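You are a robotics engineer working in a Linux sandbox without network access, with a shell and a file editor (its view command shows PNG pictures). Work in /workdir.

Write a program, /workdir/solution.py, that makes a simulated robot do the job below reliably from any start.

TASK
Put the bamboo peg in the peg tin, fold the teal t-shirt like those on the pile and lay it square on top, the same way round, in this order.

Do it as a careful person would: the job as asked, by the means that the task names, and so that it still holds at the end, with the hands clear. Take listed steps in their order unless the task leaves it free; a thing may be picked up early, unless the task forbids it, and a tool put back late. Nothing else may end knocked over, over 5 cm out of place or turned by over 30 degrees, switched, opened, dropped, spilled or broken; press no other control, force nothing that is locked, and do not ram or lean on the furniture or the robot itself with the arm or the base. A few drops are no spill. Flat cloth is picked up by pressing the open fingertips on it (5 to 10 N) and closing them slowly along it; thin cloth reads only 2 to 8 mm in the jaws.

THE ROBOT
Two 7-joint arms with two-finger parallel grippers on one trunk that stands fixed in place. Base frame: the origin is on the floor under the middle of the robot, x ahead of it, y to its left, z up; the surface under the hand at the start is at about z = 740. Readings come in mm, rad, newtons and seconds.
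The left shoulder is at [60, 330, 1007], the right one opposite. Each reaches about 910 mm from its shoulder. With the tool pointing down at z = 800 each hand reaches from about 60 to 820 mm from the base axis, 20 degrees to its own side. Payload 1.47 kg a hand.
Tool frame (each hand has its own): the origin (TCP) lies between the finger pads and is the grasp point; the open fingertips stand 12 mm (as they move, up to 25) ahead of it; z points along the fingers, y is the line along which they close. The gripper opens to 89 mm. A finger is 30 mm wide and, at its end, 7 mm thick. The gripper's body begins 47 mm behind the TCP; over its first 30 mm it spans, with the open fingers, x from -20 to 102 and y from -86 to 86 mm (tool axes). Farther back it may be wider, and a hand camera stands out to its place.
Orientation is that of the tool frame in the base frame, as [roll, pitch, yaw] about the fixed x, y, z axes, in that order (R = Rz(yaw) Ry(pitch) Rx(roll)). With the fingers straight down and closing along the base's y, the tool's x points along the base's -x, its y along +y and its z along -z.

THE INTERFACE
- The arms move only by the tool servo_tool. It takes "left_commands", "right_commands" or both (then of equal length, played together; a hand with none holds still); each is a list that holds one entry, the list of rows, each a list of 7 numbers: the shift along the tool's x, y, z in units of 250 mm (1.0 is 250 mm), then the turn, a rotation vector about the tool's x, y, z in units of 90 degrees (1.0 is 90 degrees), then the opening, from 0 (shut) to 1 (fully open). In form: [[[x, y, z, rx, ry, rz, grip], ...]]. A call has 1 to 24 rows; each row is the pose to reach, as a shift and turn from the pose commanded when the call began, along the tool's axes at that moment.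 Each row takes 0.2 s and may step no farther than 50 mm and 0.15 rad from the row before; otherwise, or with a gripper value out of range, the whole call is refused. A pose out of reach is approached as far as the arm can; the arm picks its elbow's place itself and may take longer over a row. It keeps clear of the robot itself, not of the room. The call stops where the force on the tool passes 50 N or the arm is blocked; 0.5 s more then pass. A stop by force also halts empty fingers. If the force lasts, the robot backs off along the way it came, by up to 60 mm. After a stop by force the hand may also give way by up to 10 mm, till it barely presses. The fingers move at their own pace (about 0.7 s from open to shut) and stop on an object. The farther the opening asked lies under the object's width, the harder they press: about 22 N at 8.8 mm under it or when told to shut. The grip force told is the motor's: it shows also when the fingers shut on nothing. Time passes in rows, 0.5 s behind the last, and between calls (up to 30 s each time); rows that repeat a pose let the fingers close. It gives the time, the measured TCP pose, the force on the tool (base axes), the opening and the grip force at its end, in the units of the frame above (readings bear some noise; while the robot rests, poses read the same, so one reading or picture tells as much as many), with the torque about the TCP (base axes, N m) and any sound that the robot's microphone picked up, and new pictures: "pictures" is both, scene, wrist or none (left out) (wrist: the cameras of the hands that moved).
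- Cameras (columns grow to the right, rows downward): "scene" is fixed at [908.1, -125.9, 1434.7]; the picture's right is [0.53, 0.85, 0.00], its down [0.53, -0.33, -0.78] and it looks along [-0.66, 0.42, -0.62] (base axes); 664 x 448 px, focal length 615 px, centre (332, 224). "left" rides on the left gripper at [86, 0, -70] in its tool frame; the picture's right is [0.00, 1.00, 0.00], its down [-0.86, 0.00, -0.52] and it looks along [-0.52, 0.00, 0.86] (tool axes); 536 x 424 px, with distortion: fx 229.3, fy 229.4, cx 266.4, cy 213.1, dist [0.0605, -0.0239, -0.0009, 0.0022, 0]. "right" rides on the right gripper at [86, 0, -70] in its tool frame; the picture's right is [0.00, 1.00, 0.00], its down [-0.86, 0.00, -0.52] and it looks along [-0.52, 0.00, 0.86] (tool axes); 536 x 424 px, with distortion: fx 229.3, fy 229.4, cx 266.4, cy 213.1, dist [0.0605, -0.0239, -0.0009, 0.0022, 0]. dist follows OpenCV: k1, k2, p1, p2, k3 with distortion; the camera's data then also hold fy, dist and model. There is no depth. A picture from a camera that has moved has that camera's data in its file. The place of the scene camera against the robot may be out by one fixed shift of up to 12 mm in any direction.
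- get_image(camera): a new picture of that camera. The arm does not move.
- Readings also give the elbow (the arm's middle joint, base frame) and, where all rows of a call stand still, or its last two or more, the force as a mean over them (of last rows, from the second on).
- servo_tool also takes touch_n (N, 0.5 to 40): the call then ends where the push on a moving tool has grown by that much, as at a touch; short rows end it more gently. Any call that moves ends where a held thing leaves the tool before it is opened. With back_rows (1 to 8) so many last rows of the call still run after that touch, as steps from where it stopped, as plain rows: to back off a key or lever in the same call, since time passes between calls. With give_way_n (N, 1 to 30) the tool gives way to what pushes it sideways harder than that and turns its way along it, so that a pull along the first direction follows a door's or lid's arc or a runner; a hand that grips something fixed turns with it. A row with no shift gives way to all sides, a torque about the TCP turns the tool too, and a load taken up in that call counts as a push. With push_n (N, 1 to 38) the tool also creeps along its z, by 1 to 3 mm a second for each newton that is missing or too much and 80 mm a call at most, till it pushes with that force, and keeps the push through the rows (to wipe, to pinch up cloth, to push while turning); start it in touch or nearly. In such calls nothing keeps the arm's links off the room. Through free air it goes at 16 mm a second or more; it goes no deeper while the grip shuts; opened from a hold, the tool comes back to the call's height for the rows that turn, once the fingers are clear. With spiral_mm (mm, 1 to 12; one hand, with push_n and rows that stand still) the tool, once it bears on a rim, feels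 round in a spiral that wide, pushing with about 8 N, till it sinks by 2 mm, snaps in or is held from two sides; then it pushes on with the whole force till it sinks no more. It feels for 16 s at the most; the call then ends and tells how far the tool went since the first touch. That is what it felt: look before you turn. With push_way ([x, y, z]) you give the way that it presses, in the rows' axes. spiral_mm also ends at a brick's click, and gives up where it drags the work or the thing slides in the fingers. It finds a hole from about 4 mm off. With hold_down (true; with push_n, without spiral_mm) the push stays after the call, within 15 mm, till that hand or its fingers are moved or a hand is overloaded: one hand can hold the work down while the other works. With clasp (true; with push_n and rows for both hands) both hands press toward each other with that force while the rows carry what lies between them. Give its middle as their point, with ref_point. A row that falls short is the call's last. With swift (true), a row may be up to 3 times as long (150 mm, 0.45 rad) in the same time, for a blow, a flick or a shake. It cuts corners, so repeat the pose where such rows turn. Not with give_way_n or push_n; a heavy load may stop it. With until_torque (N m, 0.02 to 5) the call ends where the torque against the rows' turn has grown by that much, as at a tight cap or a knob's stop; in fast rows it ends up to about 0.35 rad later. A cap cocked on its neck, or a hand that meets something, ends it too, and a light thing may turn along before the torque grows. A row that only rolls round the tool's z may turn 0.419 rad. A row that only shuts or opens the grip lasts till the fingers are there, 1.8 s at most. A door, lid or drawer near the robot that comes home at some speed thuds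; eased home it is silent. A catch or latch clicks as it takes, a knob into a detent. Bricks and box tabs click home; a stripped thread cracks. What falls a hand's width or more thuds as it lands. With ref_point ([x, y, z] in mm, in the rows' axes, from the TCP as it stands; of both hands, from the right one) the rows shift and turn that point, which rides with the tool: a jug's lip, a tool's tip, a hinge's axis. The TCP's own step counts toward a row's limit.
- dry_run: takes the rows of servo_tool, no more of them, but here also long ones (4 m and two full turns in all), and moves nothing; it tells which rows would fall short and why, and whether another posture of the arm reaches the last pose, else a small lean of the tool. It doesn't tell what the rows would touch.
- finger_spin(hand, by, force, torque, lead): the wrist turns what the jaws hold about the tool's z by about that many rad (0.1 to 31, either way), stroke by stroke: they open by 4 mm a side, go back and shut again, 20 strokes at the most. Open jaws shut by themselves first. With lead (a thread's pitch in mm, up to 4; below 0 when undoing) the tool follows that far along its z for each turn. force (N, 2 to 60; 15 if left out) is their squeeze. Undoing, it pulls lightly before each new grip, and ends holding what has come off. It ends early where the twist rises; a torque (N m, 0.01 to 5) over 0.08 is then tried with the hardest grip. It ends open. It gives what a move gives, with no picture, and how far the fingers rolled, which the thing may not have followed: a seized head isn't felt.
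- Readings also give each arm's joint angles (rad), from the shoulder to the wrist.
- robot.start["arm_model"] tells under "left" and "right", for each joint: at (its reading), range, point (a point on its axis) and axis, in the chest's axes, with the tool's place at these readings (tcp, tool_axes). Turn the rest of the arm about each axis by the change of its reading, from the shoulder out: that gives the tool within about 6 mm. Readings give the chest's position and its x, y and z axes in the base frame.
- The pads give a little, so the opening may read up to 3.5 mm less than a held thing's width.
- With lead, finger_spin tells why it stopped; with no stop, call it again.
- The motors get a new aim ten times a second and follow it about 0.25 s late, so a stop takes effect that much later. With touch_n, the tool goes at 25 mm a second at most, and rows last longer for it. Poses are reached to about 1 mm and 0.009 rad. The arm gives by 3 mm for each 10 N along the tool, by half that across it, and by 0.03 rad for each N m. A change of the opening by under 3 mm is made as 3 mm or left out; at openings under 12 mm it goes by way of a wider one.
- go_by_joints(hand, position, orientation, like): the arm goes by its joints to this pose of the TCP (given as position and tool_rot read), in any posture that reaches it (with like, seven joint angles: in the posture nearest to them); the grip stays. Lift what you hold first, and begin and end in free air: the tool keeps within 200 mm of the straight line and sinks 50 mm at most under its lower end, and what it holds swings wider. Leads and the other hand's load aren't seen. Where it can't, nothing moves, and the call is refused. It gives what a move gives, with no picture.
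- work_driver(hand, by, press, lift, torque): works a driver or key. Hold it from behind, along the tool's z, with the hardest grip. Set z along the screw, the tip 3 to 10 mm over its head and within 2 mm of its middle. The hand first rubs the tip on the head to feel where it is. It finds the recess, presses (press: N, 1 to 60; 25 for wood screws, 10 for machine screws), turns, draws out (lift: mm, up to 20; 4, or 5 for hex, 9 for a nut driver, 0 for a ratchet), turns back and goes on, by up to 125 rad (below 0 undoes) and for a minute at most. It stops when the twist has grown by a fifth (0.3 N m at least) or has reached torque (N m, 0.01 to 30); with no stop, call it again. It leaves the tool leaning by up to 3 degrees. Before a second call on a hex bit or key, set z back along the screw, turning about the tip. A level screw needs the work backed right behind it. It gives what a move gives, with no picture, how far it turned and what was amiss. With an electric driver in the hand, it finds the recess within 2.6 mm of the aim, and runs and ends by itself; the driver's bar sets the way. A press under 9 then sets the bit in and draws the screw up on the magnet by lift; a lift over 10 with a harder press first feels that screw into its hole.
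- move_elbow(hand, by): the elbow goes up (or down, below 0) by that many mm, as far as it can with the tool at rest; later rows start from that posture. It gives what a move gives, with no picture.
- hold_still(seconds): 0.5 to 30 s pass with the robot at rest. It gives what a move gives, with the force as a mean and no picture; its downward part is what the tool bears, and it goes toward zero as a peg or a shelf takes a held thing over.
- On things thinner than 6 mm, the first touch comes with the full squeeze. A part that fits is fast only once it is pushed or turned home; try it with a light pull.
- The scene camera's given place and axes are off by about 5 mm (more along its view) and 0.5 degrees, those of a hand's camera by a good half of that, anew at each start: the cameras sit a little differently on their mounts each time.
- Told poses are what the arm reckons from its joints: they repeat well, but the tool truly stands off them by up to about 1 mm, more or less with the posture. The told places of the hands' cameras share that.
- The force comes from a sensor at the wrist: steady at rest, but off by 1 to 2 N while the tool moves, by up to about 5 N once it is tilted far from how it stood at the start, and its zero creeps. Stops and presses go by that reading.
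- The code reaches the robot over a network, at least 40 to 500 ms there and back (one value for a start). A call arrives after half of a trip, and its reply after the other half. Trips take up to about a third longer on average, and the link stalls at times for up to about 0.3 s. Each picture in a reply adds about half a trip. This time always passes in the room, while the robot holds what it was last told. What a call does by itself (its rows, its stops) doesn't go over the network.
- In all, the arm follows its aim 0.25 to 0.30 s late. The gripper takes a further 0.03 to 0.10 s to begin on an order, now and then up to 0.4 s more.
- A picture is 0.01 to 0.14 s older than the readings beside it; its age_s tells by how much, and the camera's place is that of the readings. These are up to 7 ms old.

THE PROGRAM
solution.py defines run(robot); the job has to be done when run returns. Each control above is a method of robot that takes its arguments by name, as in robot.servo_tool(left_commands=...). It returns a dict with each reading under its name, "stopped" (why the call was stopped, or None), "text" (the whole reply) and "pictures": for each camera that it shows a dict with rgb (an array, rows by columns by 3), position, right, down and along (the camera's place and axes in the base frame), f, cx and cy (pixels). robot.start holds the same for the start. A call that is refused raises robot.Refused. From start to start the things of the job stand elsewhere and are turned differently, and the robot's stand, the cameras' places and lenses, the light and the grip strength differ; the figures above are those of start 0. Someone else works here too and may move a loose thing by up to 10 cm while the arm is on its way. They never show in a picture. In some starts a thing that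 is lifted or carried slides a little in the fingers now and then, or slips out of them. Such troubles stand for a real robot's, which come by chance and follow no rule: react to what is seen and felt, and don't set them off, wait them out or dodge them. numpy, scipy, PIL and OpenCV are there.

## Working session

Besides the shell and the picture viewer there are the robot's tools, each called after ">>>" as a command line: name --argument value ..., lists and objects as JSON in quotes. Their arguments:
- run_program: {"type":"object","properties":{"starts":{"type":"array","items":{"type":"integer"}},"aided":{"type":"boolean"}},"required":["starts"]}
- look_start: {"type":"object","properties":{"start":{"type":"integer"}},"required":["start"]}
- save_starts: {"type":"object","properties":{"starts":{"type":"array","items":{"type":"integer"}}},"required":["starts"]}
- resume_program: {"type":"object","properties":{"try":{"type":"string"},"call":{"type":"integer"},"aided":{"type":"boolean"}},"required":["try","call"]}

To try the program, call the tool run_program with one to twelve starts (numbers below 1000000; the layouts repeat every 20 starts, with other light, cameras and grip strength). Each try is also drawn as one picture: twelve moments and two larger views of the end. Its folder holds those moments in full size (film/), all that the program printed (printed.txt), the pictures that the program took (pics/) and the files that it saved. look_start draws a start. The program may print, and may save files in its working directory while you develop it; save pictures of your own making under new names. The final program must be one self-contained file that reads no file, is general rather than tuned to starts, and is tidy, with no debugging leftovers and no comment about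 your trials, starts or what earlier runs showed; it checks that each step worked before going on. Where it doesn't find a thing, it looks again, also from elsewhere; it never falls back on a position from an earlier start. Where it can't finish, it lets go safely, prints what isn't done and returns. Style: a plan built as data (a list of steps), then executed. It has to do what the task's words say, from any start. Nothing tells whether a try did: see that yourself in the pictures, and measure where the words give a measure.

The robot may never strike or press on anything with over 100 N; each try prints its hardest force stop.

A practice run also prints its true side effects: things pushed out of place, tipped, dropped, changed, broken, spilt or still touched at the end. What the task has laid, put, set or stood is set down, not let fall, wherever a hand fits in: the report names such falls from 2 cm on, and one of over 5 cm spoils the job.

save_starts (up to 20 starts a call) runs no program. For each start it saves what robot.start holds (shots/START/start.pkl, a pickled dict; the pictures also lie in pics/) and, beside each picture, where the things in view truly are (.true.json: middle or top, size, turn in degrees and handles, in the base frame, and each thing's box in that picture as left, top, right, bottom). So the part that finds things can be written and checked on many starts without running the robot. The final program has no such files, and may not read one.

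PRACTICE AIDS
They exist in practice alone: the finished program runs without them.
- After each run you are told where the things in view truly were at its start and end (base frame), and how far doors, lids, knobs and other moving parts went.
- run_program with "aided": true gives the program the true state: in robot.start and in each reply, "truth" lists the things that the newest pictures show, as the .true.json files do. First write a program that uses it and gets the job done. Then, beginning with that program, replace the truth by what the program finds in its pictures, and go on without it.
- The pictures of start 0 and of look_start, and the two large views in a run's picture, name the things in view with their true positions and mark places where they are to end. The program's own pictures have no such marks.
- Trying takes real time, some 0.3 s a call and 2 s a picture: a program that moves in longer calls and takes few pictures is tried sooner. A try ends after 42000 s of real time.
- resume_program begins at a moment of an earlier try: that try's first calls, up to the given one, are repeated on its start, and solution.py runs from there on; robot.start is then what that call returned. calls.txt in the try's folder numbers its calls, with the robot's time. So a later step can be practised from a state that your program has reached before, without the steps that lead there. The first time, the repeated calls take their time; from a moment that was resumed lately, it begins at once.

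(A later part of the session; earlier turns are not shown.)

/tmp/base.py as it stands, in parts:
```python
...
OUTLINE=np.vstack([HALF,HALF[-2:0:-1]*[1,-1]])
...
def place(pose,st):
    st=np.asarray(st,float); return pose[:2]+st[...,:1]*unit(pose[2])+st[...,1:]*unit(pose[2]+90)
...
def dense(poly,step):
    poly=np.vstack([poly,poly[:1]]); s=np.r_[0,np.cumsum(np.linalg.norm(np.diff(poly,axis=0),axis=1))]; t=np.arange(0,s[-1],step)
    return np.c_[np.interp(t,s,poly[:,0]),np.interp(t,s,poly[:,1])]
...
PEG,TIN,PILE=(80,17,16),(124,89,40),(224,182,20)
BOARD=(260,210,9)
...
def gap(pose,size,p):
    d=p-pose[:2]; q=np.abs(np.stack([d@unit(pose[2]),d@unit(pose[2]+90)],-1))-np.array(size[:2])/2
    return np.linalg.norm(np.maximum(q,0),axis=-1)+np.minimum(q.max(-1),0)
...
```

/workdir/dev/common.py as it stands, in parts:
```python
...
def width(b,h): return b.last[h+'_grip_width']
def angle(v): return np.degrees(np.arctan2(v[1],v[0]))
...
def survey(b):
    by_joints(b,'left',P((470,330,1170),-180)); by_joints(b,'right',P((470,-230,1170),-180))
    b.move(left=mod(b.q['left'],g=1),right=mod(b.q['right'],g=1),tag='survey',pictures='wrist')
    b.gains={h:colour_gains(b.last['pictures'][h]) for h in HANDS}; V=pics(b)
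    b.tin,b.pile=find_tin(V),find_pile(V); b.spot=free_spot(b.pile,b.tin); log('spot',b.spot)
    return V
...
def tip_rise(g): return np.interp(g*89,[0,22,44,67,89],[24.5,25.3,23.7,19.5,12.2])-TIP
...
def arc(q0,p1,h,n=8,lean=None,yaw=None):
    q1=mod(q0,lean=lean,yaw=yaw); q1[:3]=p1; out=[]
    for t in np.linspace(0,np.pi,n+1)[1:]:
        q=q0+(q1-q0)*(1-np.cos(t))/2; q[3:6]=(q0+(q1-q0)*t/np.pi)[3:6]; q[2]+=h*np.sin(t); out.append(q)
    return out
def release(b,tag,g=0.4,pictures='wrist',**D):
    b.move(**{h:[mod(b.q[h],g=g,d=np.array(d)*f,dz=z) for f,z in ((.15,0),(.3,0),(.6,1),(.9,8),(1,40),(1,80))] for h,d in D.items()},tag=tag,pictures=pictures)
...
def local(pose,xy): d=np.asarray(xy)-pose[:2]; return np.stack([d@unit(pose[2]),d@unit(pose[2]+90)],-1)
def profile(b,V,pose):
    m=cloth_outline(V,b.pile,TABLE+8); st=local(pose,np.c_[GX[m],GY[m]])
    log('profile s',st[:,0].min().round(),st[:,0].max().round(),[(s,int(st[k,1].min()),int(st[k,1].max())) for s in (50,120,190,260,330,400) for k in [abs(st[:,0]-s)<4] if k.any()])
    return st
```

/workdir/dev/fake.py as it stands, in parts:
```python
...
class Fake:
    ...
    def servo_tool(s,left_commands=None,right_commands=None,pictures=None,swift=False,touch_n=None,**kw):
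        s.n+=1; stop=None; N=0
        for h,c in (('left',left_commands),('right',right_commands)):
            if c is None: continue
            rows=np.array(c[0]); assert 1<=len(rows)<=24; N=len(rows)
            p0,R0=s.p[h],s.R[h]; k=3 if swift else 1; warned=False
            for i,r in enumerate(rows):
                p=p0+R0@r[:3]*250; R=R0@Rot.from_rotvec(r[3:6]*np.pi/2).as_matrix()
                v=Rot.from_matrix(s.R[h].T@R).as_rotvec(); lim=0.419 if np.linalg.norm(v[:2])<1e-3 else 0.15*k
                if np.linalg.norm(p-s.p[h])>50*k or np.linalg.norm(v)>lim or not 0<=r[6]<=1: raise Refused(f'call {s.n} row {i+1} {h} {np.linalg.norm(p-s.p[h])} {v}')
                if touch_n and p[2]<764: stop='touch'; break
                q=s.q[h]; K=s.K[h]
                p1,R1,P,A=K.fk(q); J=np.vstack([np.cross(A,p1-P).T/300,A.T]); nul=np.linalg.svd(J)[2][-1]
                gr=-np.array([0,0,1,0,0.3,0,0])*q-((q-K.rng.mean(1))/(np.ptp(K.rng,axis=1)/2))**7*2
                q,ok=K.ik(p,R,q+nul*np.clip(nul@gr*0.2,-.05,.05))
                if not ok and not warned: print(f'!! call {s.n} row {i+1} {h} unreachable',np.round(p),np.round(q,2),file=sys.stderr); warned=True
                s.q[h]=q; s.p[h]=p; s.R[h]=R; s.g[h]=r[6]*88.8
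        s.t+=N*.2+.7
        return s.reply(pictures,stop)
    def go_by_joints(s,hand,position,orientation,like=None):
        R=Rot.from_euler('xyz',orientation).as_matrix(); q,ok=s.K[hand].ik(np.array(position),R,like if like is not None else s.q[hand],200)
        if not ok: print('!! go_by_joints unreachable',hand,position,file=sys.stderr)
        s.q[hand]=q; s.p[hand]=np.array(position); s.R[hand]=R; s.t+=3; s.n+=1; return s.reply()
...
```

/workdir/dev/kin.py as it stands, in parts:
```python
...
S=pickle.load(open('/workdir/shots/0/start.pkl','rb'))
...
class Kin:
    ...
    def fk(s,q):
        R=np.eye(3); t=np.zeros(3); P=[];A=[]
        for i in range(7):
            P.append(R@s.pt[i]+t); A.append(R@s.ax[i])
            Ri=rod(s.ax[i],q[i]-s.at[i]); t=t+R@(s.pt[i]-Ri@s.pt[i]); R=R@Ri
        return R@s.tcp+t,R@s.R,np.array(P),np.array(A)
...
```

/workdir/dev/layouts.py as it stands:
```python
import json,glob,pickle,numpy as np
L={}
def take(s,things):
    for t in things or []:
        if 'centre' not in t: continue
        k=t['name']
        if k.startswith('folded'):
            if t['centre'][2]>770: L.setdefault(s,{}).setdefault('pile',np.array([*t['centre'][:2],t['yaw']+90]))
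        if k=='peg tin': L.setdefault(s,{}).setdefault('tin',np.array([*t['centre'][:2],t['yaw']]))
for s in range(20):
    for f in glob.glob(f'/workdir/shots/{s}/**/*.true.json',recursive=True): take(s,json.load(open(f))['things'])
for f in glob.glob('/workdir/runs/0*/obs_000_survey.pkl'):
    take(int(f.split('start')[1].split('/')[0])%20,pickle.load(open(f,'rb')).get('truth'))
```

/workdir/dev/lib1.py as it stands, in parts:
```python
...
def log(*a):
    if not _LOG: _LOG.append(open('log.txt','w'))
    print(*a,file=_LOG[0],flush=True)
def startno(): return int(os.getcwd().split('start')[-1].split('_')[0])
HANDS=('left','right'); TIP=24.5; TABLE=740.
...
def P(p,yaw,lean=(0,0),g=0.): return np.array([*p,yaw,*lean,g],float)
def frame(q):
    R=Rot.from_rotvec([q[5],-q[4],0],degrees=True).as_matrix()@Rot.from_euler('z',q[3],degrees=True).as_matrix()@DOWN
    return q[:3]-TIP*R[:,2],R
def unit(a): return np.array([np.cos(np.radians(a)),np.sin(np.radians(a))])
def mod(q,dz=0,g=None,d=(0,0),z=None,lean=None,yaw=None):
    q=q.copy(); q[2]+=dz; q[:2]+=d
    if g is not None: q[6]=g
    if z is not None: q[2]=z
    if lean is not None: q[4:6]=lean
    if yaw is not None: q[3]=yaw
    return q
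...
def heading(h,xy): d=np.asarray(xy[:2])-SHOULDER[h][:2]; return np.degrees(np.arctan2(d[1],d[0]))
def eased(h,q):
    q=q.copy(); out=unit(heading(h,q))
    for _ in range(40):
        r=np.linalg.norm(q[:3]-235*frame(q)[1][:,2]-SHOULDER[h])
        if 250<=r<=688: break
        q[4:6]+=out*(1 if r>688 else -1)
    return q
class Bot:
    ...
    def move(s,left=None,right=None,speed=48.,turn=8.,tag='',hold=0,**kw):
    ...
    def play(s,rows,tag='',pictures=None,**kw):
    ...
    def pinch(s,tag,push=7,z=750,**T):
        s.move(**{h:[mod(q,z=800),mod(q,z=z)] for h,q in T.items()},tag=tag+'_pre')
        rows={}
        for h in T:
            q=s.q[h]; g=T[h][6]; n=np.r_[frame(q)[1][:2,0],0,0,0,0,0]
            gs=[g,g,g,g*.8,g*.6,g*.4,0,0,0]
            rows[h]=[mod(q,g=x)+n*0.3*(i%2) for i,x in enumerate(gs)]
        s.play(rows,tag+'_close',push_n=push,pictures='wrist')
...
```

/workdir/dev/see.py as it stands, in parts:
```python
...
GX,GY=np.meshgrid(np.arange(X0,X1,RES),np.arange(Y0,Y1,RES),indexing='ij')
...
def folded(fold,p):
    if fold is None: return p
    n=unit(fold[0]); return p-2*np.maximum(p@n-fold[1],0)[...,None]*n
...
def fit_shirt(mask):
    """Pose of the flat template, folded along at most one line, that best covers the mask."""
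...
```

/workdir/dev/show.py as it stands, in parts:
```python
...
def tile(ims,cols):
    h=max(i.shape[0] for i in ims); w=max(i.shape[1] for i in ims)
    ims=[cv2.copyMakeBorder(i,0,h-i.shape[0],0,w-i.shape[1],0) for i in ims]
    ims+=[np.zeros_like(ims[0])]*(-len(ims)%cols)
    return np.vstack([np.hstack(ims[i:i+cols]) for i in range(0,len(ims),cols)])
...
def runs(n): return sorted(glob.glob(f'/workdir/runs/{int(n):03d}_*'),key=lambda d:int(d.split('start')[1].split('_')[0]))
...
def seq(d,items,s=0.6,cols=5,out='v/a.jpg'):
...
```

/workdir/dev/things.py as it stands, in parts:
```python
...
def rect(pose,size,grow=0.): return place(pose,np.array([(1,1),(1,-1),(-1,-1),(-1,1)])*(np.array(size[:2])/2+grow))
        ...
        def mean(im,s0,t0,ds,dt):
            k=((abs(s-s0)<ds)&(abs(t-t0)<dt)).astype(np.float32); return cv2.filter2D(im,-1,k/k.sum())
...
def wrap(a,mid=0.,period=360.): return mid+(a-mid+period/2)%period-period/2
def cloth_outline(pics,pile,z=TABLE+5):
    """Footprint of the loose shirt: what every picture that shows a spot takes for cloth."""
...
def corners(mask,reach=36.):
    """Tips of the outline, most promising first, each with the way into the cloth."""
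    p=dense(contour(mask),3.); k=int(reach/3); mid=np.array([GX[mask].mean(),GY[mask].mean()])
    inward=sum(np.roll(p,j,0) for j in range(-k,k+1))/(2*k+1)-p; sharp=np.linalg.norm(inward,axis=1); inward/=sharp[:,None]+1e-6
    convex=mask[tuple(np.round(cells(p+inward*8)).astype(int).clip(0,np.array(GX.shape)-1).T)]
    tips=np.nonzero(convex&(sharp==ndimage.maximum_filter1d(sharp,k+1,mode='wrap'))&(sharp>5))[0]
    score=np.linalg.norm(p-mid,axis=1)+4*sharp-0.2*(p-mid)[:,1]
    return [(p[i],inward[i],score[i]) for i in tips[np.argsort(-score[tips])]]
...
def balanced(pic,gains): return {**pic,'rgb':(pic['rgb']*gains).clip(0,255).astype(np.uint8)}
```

View /workdir/v/a.jpg

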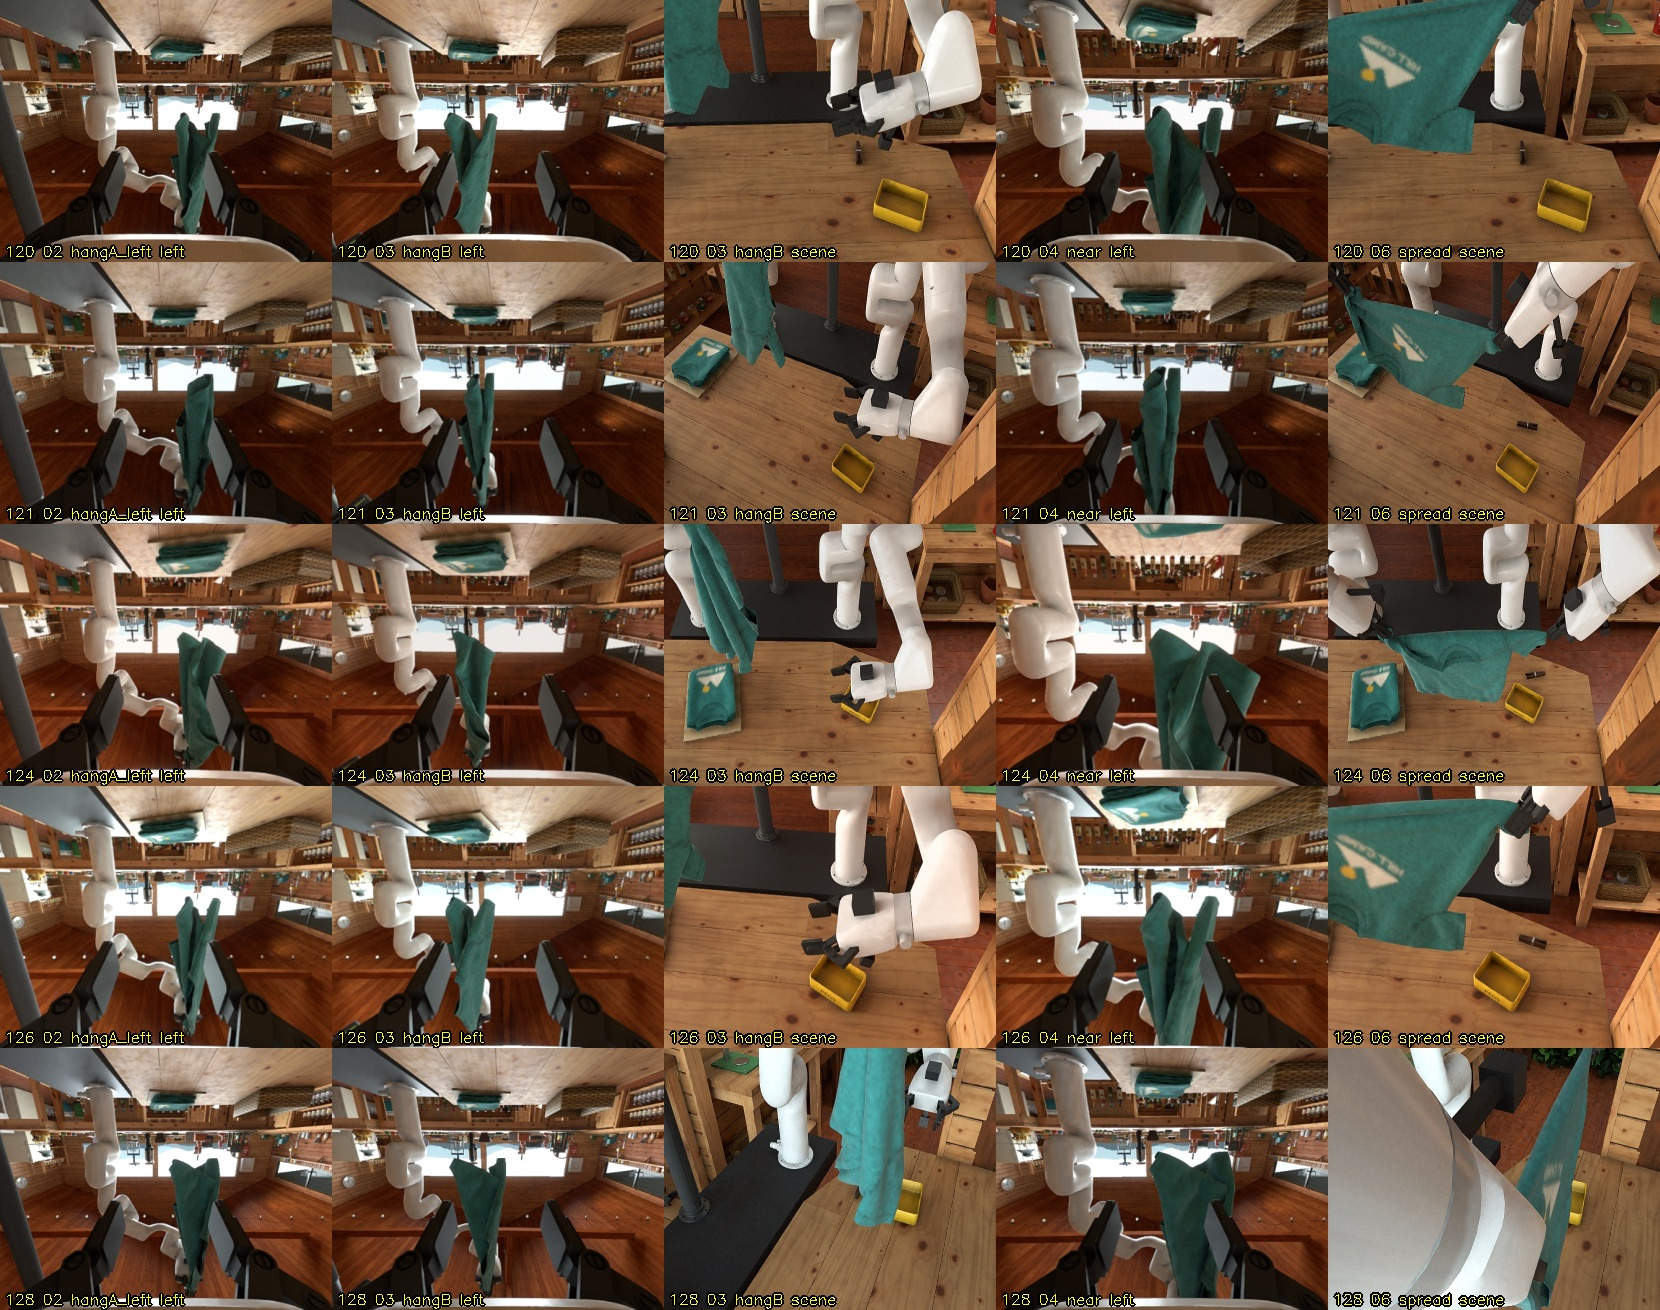

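```bash
cd /workdir; python3 -c "
import sys; sys.path.insert(0,'dev')
from show import *
ims=[]
for d in runs(7):
    if d.endswith(('120','121','124','126','128')):
        x=seq(d,[('hangA_left','left'),('hangB','left scene'),('near','left'),('spread','scene')],s=0.62,out=None); ims+=x[:5]+[np.zeros((10,10,3),'u1')]*(5-len(x))
cv2.imwrite('v/a.jpg',tile(ims,5))
"; grep -h -E "tips|aim|CHEAT" runs/007_start12[01468]/log.txt | cut -c1-250
```

```text
tips [array([431.9, 118.5, 978.5]), array([ 486.4,  -31.6, 1002.5]), array([392.9,  -7.9, 998. ])]
   CHEAT [431.9 118.5 978.5] [386.  10. 992.]
aim [388.6  10.3 994.9] true [385.  11. 992.]
tips [array([463.1, -10.1, 998.4]), array([439.1,  64.5, 988.2])]
aim [434.7  64.4 986.4] true [433.  46. 985.]
tips [array([389.4, -48.2, 989.4]), array([422.4,  71.5, 980.9])]
   CHEAT [422.4  71.5 980.9] [390. -51. 991.]
aim [388.2 -51.1 989.8] true [390. -52. 991.]
tips [array([431.9, 117.4, 976.6]), array([480. , -18.5, 999.3]), array([401.1,  18.7, 990.8])]
   CHEAT [431.9 117.4 976.6] [401.   5. 987.]
aim [402.6   5.5 991.5] true [401.   4. 986.]
tips [array([473. , -23.1, 993.5]), array([363.9,  28.2, 987.2])]
aim [362.2  28.  985.3] true [360.  24. 986.]
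```

View /workdir/v/a.jpg

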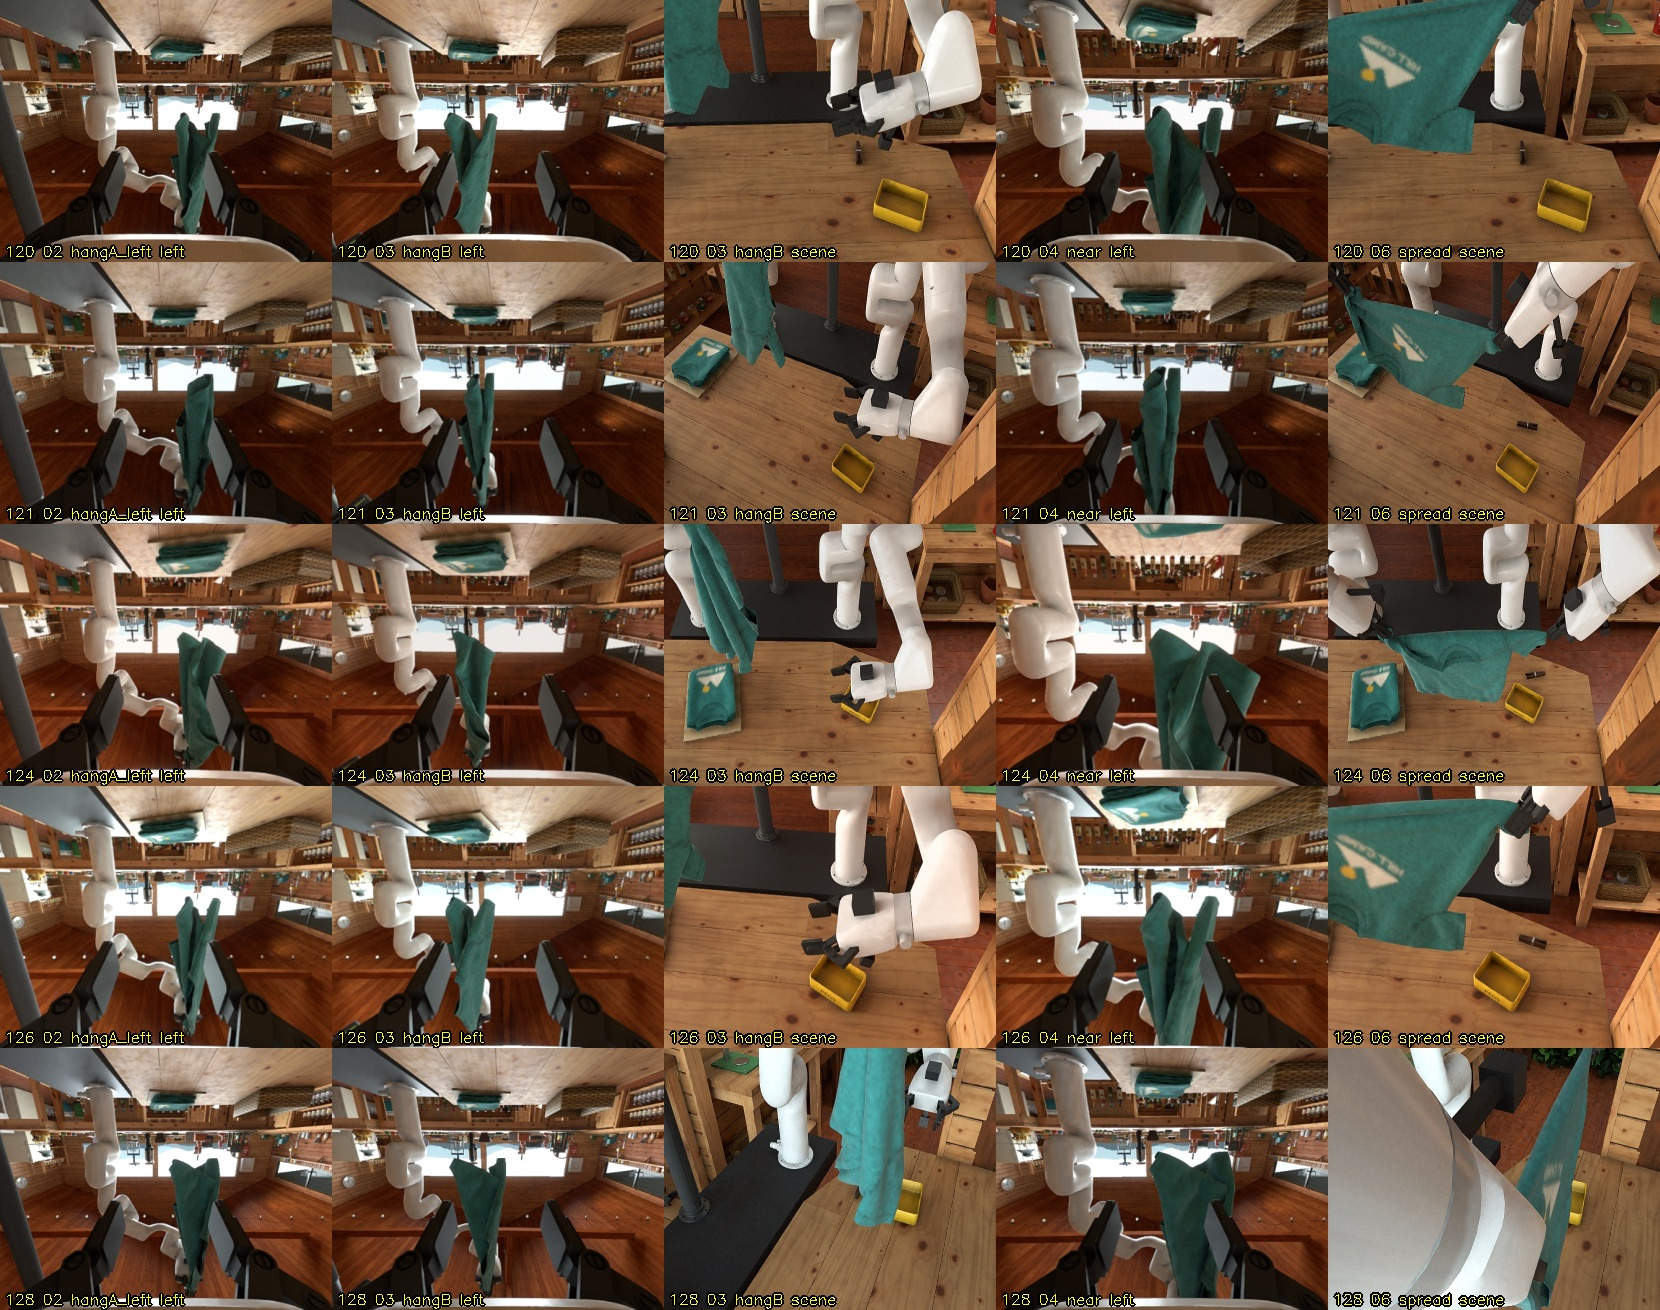

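```bash
cd /workdir; cat dev/lib1.py dev/see.py dev/things.py dev/common.py > /tmp/base.py
cat >> /tmp/base.py <<'E'
exec(open('/workdir/dev/layouts.py').read())
np.set_printoptions(precision=0,suppress=True)
O=np.vstack([dense(OUTLINE,15.),[(s,t) for s in range(60,420,50) for t in (-110,-55,0,55,110)]])
A,B=np.array([115,-235.]),np.array([415,150.]); e=(B-A)/np.linalg.norm(B-A)
D=np.c_[(O-(A+B)/2)@e,abs((O-A)@[-e[1],e[0]])]; print(D.min(0),D.max(0))
for s in (6,4,11,12,14,19):
    l=L[s]
    for k in (1,-1):
      out=[]
      for a in (-135,-120,-105,-90,-75,-60,-45,-30,-15,0):
        def merit(p): 
            q=place(p,D*[1,k]); d=place(p,(D[D[:,1]>100]+[0,50])*[1,k]); ends=place(p,[(-235,0),(235,0)])
            if q[:,0].min()<205 or q[:,0].max()>740 or np.linalg.norm(ends[0]-[60,330])<235 or np.linalg.norm(ends[1]-[60,-330])<245: return -99
            return min(gap(l['pile'],BOARD,q).min(),gap(l['tin'],TIN,q).min(),gap(l['tin'],TIN,d).min()+10)
        c=max((np.r_[x,y,a] for y in range(-100,330,10) for x in range(240,640,15)),key=merit); out.append(f'{a}:{c[:2]}{int(merit(c))}')
      print(s,k,*out)
E
python3 /tmp/base.py
```

```text
[-260.    0.] [261. 303.]
6 1 -135:[465 150]72 -120:[465 120]65 -105:[450 150]13 -90:[300  50]-3 -75:[405  20]-3 -60:[405 -50]32 -45:[420 -80]43 -30:[ 450 -100]60 -15:[ 480 -100]37 0:[ 465 -100]23
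6 -1 -135:[540 -10]-5 -120:[615   0]6 -105:[630 -10]26 -90:[630  20]26 -75:[630  60]9 -60:[480 100]38 -45:[480 160]31 -30:[510 190]27 -15:[480 130]-1 0:[465 160]32
4 1 -135:[465 260]41 -120:[465 210]58 -105:[450 200]23 -90:[300 120]-18 -75:[375 220]-17 -60:[405  60]-15 -45:[420  20]4 -30:[450 -20]29 -15:[480 -30]30 0:[465 -50]26
4 -1 -135:[540  60]-17 -120:[540 170]-27 -105:[630 100]-16 -90:[630 110]0 -75:[630 130]4 -60:[480 180]24 -45:[480 230]17 -30:[495 260]12 -15:[480 130]-85 0:[465 160]-48
11 1 -135:[465 270]43 -120:[465 210]24 -105:[345 160]17 -90:[285 170]20 -75:[345 180]-21 -60:[405  60]-9 -45:[420  30]20 -30:[465  20]55 -15:[465  10]45 0:[465   0]37
11 -1 -135:[525  90]3 -120:[615 140]-18 -105:[630 130]11 -90:[630 140]22 -75:[495 270]26 -60:[480 260]71 -45:[480 300]65 -30:[480 320]25 -15:[480  50]-92 0:[465 160]-67
12 1 -135:[465 220]38 -120:[465 170]38 -105:[285 140]8 -90:[300 140]-17 -75:[360 210]-23 -60:[405  50]12 -45:[420  10]29 -30:[465 -20]41 -15:[480 -40]48 0:[465 -50]38
12 -1 -135:[525  70]-24 -120:[540 200]-23 -105:[630  80]2 -90:[630  90]10 -75:[495 170]19 -60:[480 210]43 -45:[480 250]34 -30:[495 280]31 -15:[480 130]-66 0:[465 160]-36
14 1 -135:[465 250]32 -120:[465 190]42 -105:[450 190]5 -90:[300 120]7 -75:[360 130]-26 -60:[405  60]-22 -45:[420  30]12 -30:[465   0]36 -15:[480 -20]41 0:[465 -30]37
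14 -1 -135:[525  50]-1 -120:[540 100]-20 -105:[630 110]-8 -90:[630 120]6 -75:[495 180]3 -60:[480 200]38 -45:[480 240]39 -30:[480 310]25 -15:[480 130]-85 0:[465 160]-53
19 1 -135:[465 210]35 -120:[465 190]29 -105:[450 170]-1 -90:[405 200]-25 -75:[405 200]-20 -60:[405  40]-15 -45:[420 -10]8 -30:[465 -40]41 -15:[480 -70]43 0:[465 -60]18
19 -1 -135:[540 300]-24 -120:[555 160]-23 -105:[630  80]-14 -90:[630  80]5 -75:[495 160]5 -60:[480 210]14 -45:[480 240]10 -30:[510 240]19 -15:[480 130]-64 0:[465 160]-19
```

```bash
cd /workdir; cat > dev/e6.py <<'E'
FAKE=os.getcwd().startswith('/tmp')
VAR={ # side, heap pinch, hem grip, sleeve grip, T, transfer (lean, opening)
 200:(1,'rot','keep','cuff',88,(10,.6)), 220:(1,'rot','new','cuff',82,(25,.6)), 205:(1,'rot','new','mid',88,(10,.75)), 225:(1,'rot','keep','mid',82,(25,.75)),
 209:(1,'rot','new','shoulder',88,(18,.6)), 229:(1,'rot','new','cuffmid',88,(18,.5)), 201:(1,'rot','keep','top',82,(18,.75)),
 240:(-1,'rot','new','cuff',88,(18,.6)), 245:(-1,'norot','keep','cuff',82,(10,.6)), 249:(-1,'xrot','new','mid',82,(25,.6)), 216:(-1,'xnorot','new','top',88,(10,.75)), 236:(-1,'xrot','keep','cuffmid',82,(25,.5))}
AXIS=np.array([-.52,-.85])
GRIPS=dict(cuff=((125,245),AXIS,5),cuffmid=((150,232),AXIS,5),mid=((104,200),(0,-1),None),shoulder=((80,163),(0,-1),None),top=((85,212),(.85,-.52),5),hem=((410,163),(0,-1),4))
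G=.45
def yaw_k(k,d): return -180+k*d
def arms(k): return ('left','right')[::k]
def hang6(b,V,k,how):
    catcher,holder=arms(k); own=b.own()[2 if k>0 else 3]; C=corners(cloth_outline(V,b.pile)); log('corners',[(c[0],round(c[2])) for c in C[:5]])
    tip,n,_=min(C,key=lambda c:np.linalg.norm(c[0]-own[:2])); top=np.array([430,-10*k,1470.])
    if k>0: q,anchor=P((*(tip+n*19),0),wrap(angle(n),heading(holder,tip)-180),g=.55),(0,0)
    elif how[0]=='x': q,anchor=P((*(tip+[12,-11]),0),-90 if how=='xrot' else -270,g=.45),(1,0)
    else: q,anchor=P((*(tip+n*14),0),wrap(angle(n),-90 if how=='rot' else -270,180),g=.45),(0,0)
    b.move(**{catcher:[P((430,330*k,1100),yaw_k(k,45),g=1),P((340,250*k,1040),yaw_k(k,90),(0,-75*k),.8)],holder:mod(q,z=920)},tag='turn')
    pinch(b,'heap',z=740,**{holder:(q,anchor)}); y0,y1=q[3],yaw_k(k,90); xy=q[:2]
    b.move(**{holder:[P((*xy,980),y0),P((440,top[1],1200),y0+(y1-y0)*.4,(0,15*k)),P((430,top[1],1380),y0+(y1-y0)*.95,(0,50*k)),P(top,y1,(0,80*k))]},tag='lift',hold=6)
    return top
def catch6(b,top,k):
    h=arms(k)[0]; yaw,lean=yaw_k(k,90),(0,-75*k)
    for i,p in enumerate([(340,250,1040),(380,230,900),(450,230,990)]): b.move(**{h:P(np.array(p)*[1,k,1],yaw,lean,.8)},tag=f'hang{i}',pictures='wrist')
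    own=b.own(); p=own[:2][own[:2,2].argmin()]
    if FAKE: p=top-[40,-30*k,485]
    z=frame(P(p,yaw,lean))[1][:,2]; up=(top-p)/np.linalg.norm(top-p)
    b.move(**{h:P(p-z*90-[0,0,35],yaw,lean,.8)},tag='near',pictures='wrist'); own=b.own()
    if not FAKE: p=own[:2][own[:2,2].argmin()]
    q=P(p+up*14+z*15,yaw,lean,.8); b.move(**{h:[mod(q,dz=-50),mod(q,dz=-25),q,mod(q,dz=.3),*[mod(q,g=0,dz=.3*i) for i in range(4)]]},tag='catch',pictures='wrist')
    return np.linalg.norm(p+up*14-top)
def lay6(b,span,k,c,keep):
    catcher,holder=arms(k); R0,L0=b.q[holder],b.q[catcher]; way=[[],[]]; m0=(R0[:3]+L0[:3])/2
    for f in (0.25,0.5,0.75,1):
        u=np.array([0,-k*np.sin(f*np.pi/2),np.cos(f*np.pi/2)])*(span-25)/2; m=m0+(np.array([490,c,1150])-m0)*f-[0,0,25*np.sin(f*np.pi)]
        way[0].append(P(m-u,L0[3],(0,L0[5]+(-12*k-L0[5])*f))); way[1].append(P(m+u,R0[3],(0,R0[5]+(40*k-R0[5])*f)))
    w=span/2-3; path=[(630,1070,28),(625,980,20),(490,835,10),(335,756,5)]
    b.move(**{catcher:way[0]+[P((x,c+k*w,z),L0[3],(0,-k*t*.4)) for x,z,t in path],holder:way[1]+[P((x,c-k*w,z+6),R0[3],(0,k*t)) for x,z,t in path]},tag='lay1')
    release(b,'rel1',g=.45,pictures=None,**{holder:(0,-12*k)},**({} if keep else {catcher:(0,15*k)}))
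def look6(b,tag,c,x=490,hands=HANDS):
    b.move(**{h:[mod(b.q[h],z=max(b.q[h][2],860)),P((x,c+k*150*(len(hands)-1),1150),-180,g=1)] for h,k in (('left',1),('right',-1)) if h in hands},tag=tag,pictures='both')
    return [balanced(b.last['pictures'][h],b.gains[h]) for h in hands]
def grip_at(to_table,name,shift,yaw_mid):
    e,n,inset=GRIPS[name]; e,n=np.array(e,float),np.array(n,float); c=e+n*(inset or 0); p,p2=to_table(np.array([c,c+n]))+shift; d=(p2-p)/np.linalg.norm(p2-p)
    exit_=c+n*G*42; q=P((*p,0),wrap(angle(d)+90,yaw_mid,180),g=G)
    return (q,d if inset else (0,0)),(exit_ if inset else np.array([e[0],exit_[1]]))
def snap(m,p,limit=30):
    c=min(corners(m),key=lambda c:np.linalg.norm(c[0]-p)); d=c[0]-c[1]*3-p
    log('      snap',p,d); return d if np.linalg.norm(d)<limit else np.zeros(2)
def held(b,tag,T):
    pinch(b,tag,**T)
    for _ in range(1):
        miss={h:(mod(q,d=np.array(n)*8),n) for h,(q,n) in T.items() if width(b,h)<.8}
        if miss: pinch(b,tag+'2',**miss)
    if min(width(b,h) for h in T)<.8: raise RuntimeError('empty '+tag)
def fold_way(S,k,s,tau,T,phis,yaw):
    r=tau-T-6; v=unit(S[2]+90)*k; out=[]
    for phi in np.radians(phis):
        out.append(P((*place(S,(s,k*(T+6+r*np.cos(phi)))),745+.85*r*np.sin(phi)+8*phi/np.pi),yaw,-v*(28*np.cos(phi) if phi>1.57 else 12*np.cos(phi))))
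    return out
def side_hang(b,V,k,c,keep,grip,T):
    hem,sleeve=arms(k); S=b.spot; m=cloth_outline(V,b.pile); err,pose,fold=fit_shirt(m); log('fit',round(err,3),pose,fold)
    if FAKE: pose,fold=np.array([538,c-193*k,143.*k]),None
    elif err>.2 or fold is None: raise RuntimeError('no diagonal')
    side=max((1,-1),key=lambda j:folded(fold,place(pose,[(110,253*j)]))[0,0]); to=lambda st:folded(fold,place(pose,st*[1,side]))
    axis=angle(np.diff(to(np.array([(100,200.),(110,200)])),axis=0)[0]); y0=-180+axis; log('axis',axis)
    Tg={}; Tg[sleeve],es=grip_at(to,grip,snap(m,to(np.array([(110,253.)]))[0]),y0); eh=np.array([414,152.])
    if not keep: Tg[hem],eh=grip_at(to,'hem',snap(m,to(np.array([(428,163.)]))[0],45),y0)
    b.move(**{h:mod(q,z=880) for h,(q,n) in Tg.items()},tag='over'); held(b,'side',Tg)
    ph,ps=b.q[hem][:2],b.q[sleeve][:2]; gs=GRIPS[grip]; dt=es[1]-eh[1]; d=np.linalg.norm(ph-ps); ds=np.sqrt(d*d-(dt+(0 if gs[2] else G*42))**2)-3; log('ds',ds,'model',eh[0]-es[0])
    es[0]=eh[0]-ds; mid=(ph+ps)/2; yh,ys=b.q[hem][3],b.q[sleeve][3]; ye=-180+S[2]; v=unit(S[2]+90)*k; W={hem:[],sleeve:[]}
    def air(xy,z,a,f):
        for h,j,y in ((hem,1,yh),(sleeve,-1,ys)): W[h].append(P((*(xy+unit(a)*j*ds/2),z+dt*(j<0)),y+(ye-y)*f))
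    goal=place(S,(eh[0]-ds/2,-k*235)); turn=S[2]+12*k-axis; high=740+eh[1]+253+15
    air(mid-unit(axis-90*k)*40,880,axis,0); air(mid*.6+np.array([470,c])*.4,high-90,axis+turn*.2,.2); air(np.array([470,c*.6]),high+10,axis+turn*.5,.5); air((goal+[470,0])/2,high+10,axis+turn*.8,.8); air(goal,high,axis+turn,1)
    b.move(**W,tag='sideup',hold=2,pictures='both'); W={hem:[],sleeve:[]}
    for tc,phi,slide in ((-163,85,25),(-60,65,18),(30,45,0),(70,30,-8)):
        for h,(s,tau) in ((hem,eh),(sleeve,es)):
            W[h].append(P((*place(S,(s,k*(tc-slide+(tau-tc)*unit(phi)[0]))),744+(tau-tc)*unit(phi)[1]),ye,-v*(90-phi)*.25))
    b.move(**W,tag='sidelay',speed=40,pictures='both')
    b.move(**{h:fold_way(S,k,s,tau,T,range(50,181,13),ye) for h,(s,tau) in ((hem,eh),(sleeve,es))},tag='flap1',pictures='both')
    release(b,'flap1_rel',pictures=None,**{h:-v*28 for h in HANDS})
def flap2(b,V,k,grip,T):
    k=-k; hem,sleeve=arms(k); S=b.spot.copy(); m=cloth_outline(V,b.pile); st=local(S,np.c_[GX[m],GY[m]])*[1,k]; profile(b,V,S)
    if not FAKE:
        rows=np.arange(240,390,15); edge=np.array([st[abs(st[:,0]-s)<5,1].max() for s in rows]); c1,c0=np.polyfit(rows,edge,1); end=np.percentile(st[(st[:,1]>60)&(st[:,1]<150),0],99.5)
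        a=S[2]+k*np.degrees(np.arctan(c1)); S=np.r_[place(S,(end,k*(c0+c1*end)))-place(np.r_[0,0,a],(428,163*k)),a]; log('pose',S,'planned',b.spot)
    to=lambda p:place(S,p*[1,k]); ye=-180+S[2]; Tg={}
    Tg[sleeve],es=grip_at(to,grip,snap(m,to(np.array([110,253.]))),ye); Tg[hem],eh=grip_at(to,'hem',0,ye)
    held(b,'flap2',Tg); v=unit(S[2]+90)*k
    b.move(**{h:fold_way(S,k,s,tau,T,range(24,181,13),ye) for h,(s,tau) in ((hem,eh),(sleeve,es))},tag='flap2',pictures='both')
    release(b,'flap2_rel',pictures=None,**{h:-v*28 for h in HANDS}); return S
def half6(b,S,st):
    s1=np.percentile(st[:,0],99.3); s0=st[:,0].min(); end=st[(st[:,0]>s1-45)&(st[:,0]<s1-15),1]; up=st[(st[:,0]>50)&(st[:,0]<200),1]
    if FAKE: s0,s1,end,up=0,428,np.array([-88,88]),np.array([-88,88])
    u,v,a=unit(S[2]),unit(S[2]+90),S[2]; t0,t1=(end.min()+end.max())/2,np.mean(np.percentile(up,[2,98]))
    T={h:(P((*place(S,(s1-8,t0+k*58)),0),yaw_k(k,90)+a,-v*k*10,.5),-u) for h,k in (('left',1),('right',-1))}; tab=29
    pinch(b,'end',z=742,**T); s=s0+18+tab
    b.move(**{h:arc(b.q[h],(*(b.q[h][:2]+u*(s-s1+tab)+v*(t1-t0)),768),145,12,lean=u*22+T[h][0][4:6]) for h in T},tag='half',pictures='both')
    release(b,'half_rel',pictures=None,**{h:-u*28 for h in T})
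def transfer6(b,S,st,lam,g):
    s0,s1=st[:,0].min(),np.percentile(st[:,0],99); mid=st[(st[:,0]>s0+40)&(st[:,0]<s1-30),1]; t0=np.mean(np.percentile(mid,[2,98])); u,v,a=unit(S[2]),unit(S[2]+90),S[2]
    if FAKE: s0,s1,t0=0,216,0
    w=g*89; c,sn=unit(lam); K=(('left',1),('right',-1)); inner=s0-5+w*c; Z=lambda f:742.5+(f*w/2+4)*sn+tip_rise(g*f)*c+3*(1-f)
    def at(k,f,z,gg): return P((*place(S,(inner-f*w*c/2,t0+k*58)),z),yaw_k(k,90)+a,u*lam-v*k*10,gg)
    b.move(**{h:[at(k,1,900,g),at(k,1,820,g)] for h,k in K},tag='packet_pre')
    b.play({h:[eased(h,q) for q in [at(k,1,z,g) for z in (790,770,Z(1),Z(1))]+[at(k,f,Z(f),g*max(f-.2,0)) for f in (1,.8,.6,.4,.2,.15,.15,.15)]] for h,k in K},'packet_close',pictures='both')
    R=s1-inner; pile=b.pile; U,Vv=unit(pile[2]),unit(pile[2]+90); top=791; L=s1-s0
    b.move(**{h:[mod(b.q[h],z=z,d=u*R*f,lean=-v*k*10) for z,f in ((740+R*.6,.15),(740+R,.6),(top+R+35,.7))] for h,k in K},tag='packetup',speed=35,pictures='both')
    def on(k,s,z,t): return P((*place(pile,(s,k*58)),z),yaw_k(k,90)+pile[2],-U*t-Vv*k*10)
    near=-L/2; b.move(**{h:on(k,near-15,top+R+35,0) for h,k in K},hold=2,tag='overpile',speed=35,pictures='both')
    b.move(**{h:[on(k,near-5+(R+5)*np.sin(t),top+16+(R-10)*np.cos(t),25*t/1.57) for t in np.linspace(0,np.pi/2,8)] for h,k in K},tag='place',speed=35,pictures='both')
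    release(b,'place_rel',g=.5,**{h:U*45 for h in HANDS})
    b.move(left=[mod(b.q['left'],z=950),P((*place(pile,(0,330)),900),-90,(0,-60),1)],right=[mod(b.q['right'],z=950),P((*place(pile,(20,0)),1060),-180+pile[2],g=1)],tag='final',pictures='both')
def run(robot):
    np.set_printoptions(precision=1,suppress=True); b=Bot(robot); k,how,keep,grip,T,tr=v=VAR[startno()]; log(v); keep=keep=='keep'
    V=survey(b); edge=rect(b.pile,BOARD)[:,1].max(); c=max(edge+275,40) if k>0 else max(edge+125,0); a=12.*k; b.spot=np.r_[np.array([445,c])-unit(a)*214,a]; log('spot',b.spot)
    cd=max(edge+275,20); top=hang6(b,V,k,how)
    if width(b,arms(k)[1])<.8: return
    for i in range(2):
        span=catch6(b,top,k)
        if width(b,arms(k)[0])>1: break
        h=arms(k)[0]; b.move(**{h:[mod(b.q[h],g=.8,dz=.3*j) for j in range(3)]+[mod(b.q[h],g=.8,dz=-50),mod(b.q[h],g=.8,dz=-50,d=(0,120*k))]},tag='again')
    else: return
    log('span',span); lay6(b,span,k,cd,keep); V=look6(b,'look1',cd-20*k,520,arms(k)[1:] if keep else HANDS)
    side_hang(b,V,k,cd,keep,grip,T); S=flap2(b,look6(b,'look2',c),k,grip,T)
    half6(b,S,profile(b,look6(b,'look3',c),S)); transfer6(b,S,profile(b,look6(b,'look4',c,400),S),*tr)
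E
cat dev/lib1.py dev/see.py dev/things.py dev/common.py dev/e6.py > solution.py
python3 - <<'E'
import re
s=open('/workdir/dev/fake.py').read()
if 'def clearance' not in s:
    s=s.replace("        s.t+=N*.2+.7\n","        s.t+=N*.2+.7; s.clearance()\n")
    s=s.replace("    def go_by_joints(","""    def clearance(s):
        T=s.track; n=max(len(T[h]) for h in HANDS); worst=(1e9,)
        for i in range(n):
            pts={}
            for h in HANDS:
                q=T[h][min(i,len(T[h])-1)] if T[h] else s.q[h]; p,R,P,A=s.K[h].fk(q); sh=np.array([60,330*(1 if h=='left' else -1),1007.]); wr=p-211*R[:,2]
                ch=[sh,P[3],wr,p-80*R[:,2]]; pts[h]=np.vstack([np.linspace(a,b,8) for a,b in zip(ch,ch[1:])])
            D=np.linalg.norm(pts['left'][:,None]-pts['right'][None],axis=2); worst=min(worst,(round(D.min()),i,*np.unravel_index(D.argmin(),D.shape)))
        if worst[0]<150: print('   close call',s.n,[int(x) for x in worst],np.round(s.p['left']),np.round(s.p['right']),file=sys.stderr)
    def go_by_joints(""")
    s=s.replace("s.n+=1; stop=None; N=0","s.n+=1; stop=None; N=0; s.track={h:[] for h in HANDS}").replace("s.q[h]=q; s.p[h]=p; s.R[h]=R; s.g[h]=r[6]*88.8","s.q[h]=q; s.p[h]=p; s.R[h]=R; s.g[h]=r[6]*88.8; s.track[h].append(q)")
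    open('/workdir/dev/fake.py','w').write(s)
E
timeout 500 python3 dev/fake.py 200 220 240 245 2>&1 | cut -c1-200
```

```text
start 200
   close call 22 [100, 13, 10, 15] [608. 239. 809.] [307. 239. 845.]
   close call 23 [126, 1, 11, 15] [636. 111. 775.] [362. -22. 775.]
   close call 26 [64, 10, 15, 11] [ 405. -210.  855.] [670. -70. 854.]
   close call 27 [85, 0, 14, 10] [ 392. -196.  764.] [666. -51. 764.]
   close call 28 [49, 7, 15, 10] [336.  71. 775.] [639.  47. 775.]
   close call 39 [145, 4, 23, 23] [ 299. -272. 1019.] [ 251. -387. 1019.]
   time 124 calls 42
start 220
   close call 22 [70, 13, 11, 15] [607. 228. 803.] [346. 247. 845.]
   close call 23 [93, 1, 11, 15] [632. 110. 775.] [404. -25. 775.]
   close call 26 [64, 10, 15, 11] [ 405. -210.  854.] [670. -70. 854.]
   close call 27 [85, 0, 14, 10] [ 392. -196.  764.] [666. -51. 764.]
   close call 28 [48, 7, 15, 10] [333.  83. 775.] [637.  59. 775.]
   close call 39 [145, 4, 23, 23] [ 299. -272. 1023.] [ 251. -387. 1023.]
   time 124 calls 42
start 240
   close call 24 [112, 13, 15, 10] [ 303. -193.  845.] [ 607. -183.  803.]
   close call 25 [133, 0, 15, 11] [359.  68. 775.] [629. -76. 775.]
   close call 28 [63, 8, 12, 15] [670. 115. 854.] [405. 255. 854.]
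   close call 29 [97, 0, 10, 14] [666.  96. 764.] [392. 241. 764.]
   close call 30 [53, 7, 10, 15] [642.  -4. 775.] [336. -26. 775.]
   close call 35 [149, 11, 23, 23] [286.  97. 791.] [260. -24. 790.]
   close call 36 [143, 4, 23, 23] [260. 101. 871.] [232. -18. 870.]
   close call 37 [145, 0, 23, 23] [ 400.  150. 1174.] [ 400. -150. 1174.]
   close call 38 [147, 15, 23, 23] [263. 101. 844.] [235. -19. 843.]
   close call 39 [147, 0, 23, 23] [282.  98. 771.] [256. -23. 771.]
   time 127 calls 44
start 245
   close call 23 [115, 13, 15, 10] [ 307. -194.  845.] [ 608. -194.  809.]
   close call 24 [134, 0, 15, 11] [365.  79. 775.] [636. -55. 775.]
   close call 27 [63, 8, 12, 15] [670. 115. 854.] [405. 255. 854.]
   close call 28 [97, 0, 10, 14] [666.  96. 764.] [392. 241. 764.]
   close call 29 [51, 7, 10, 15] [639. -15. 775.] [333. -38. 775.]
   close call 34 [149, 11, 23, 23] [286.  97. 791.] [260. -24. 790.]
   close call 35 [143, 4, 23, 23] [260. 101. 871.] [232. -18. 870.]
   close call 36 [145, 0, 23, 23] [ 400.  150. 1174.] [ 400. -150. 1174.]
   time 122 calls 43
```

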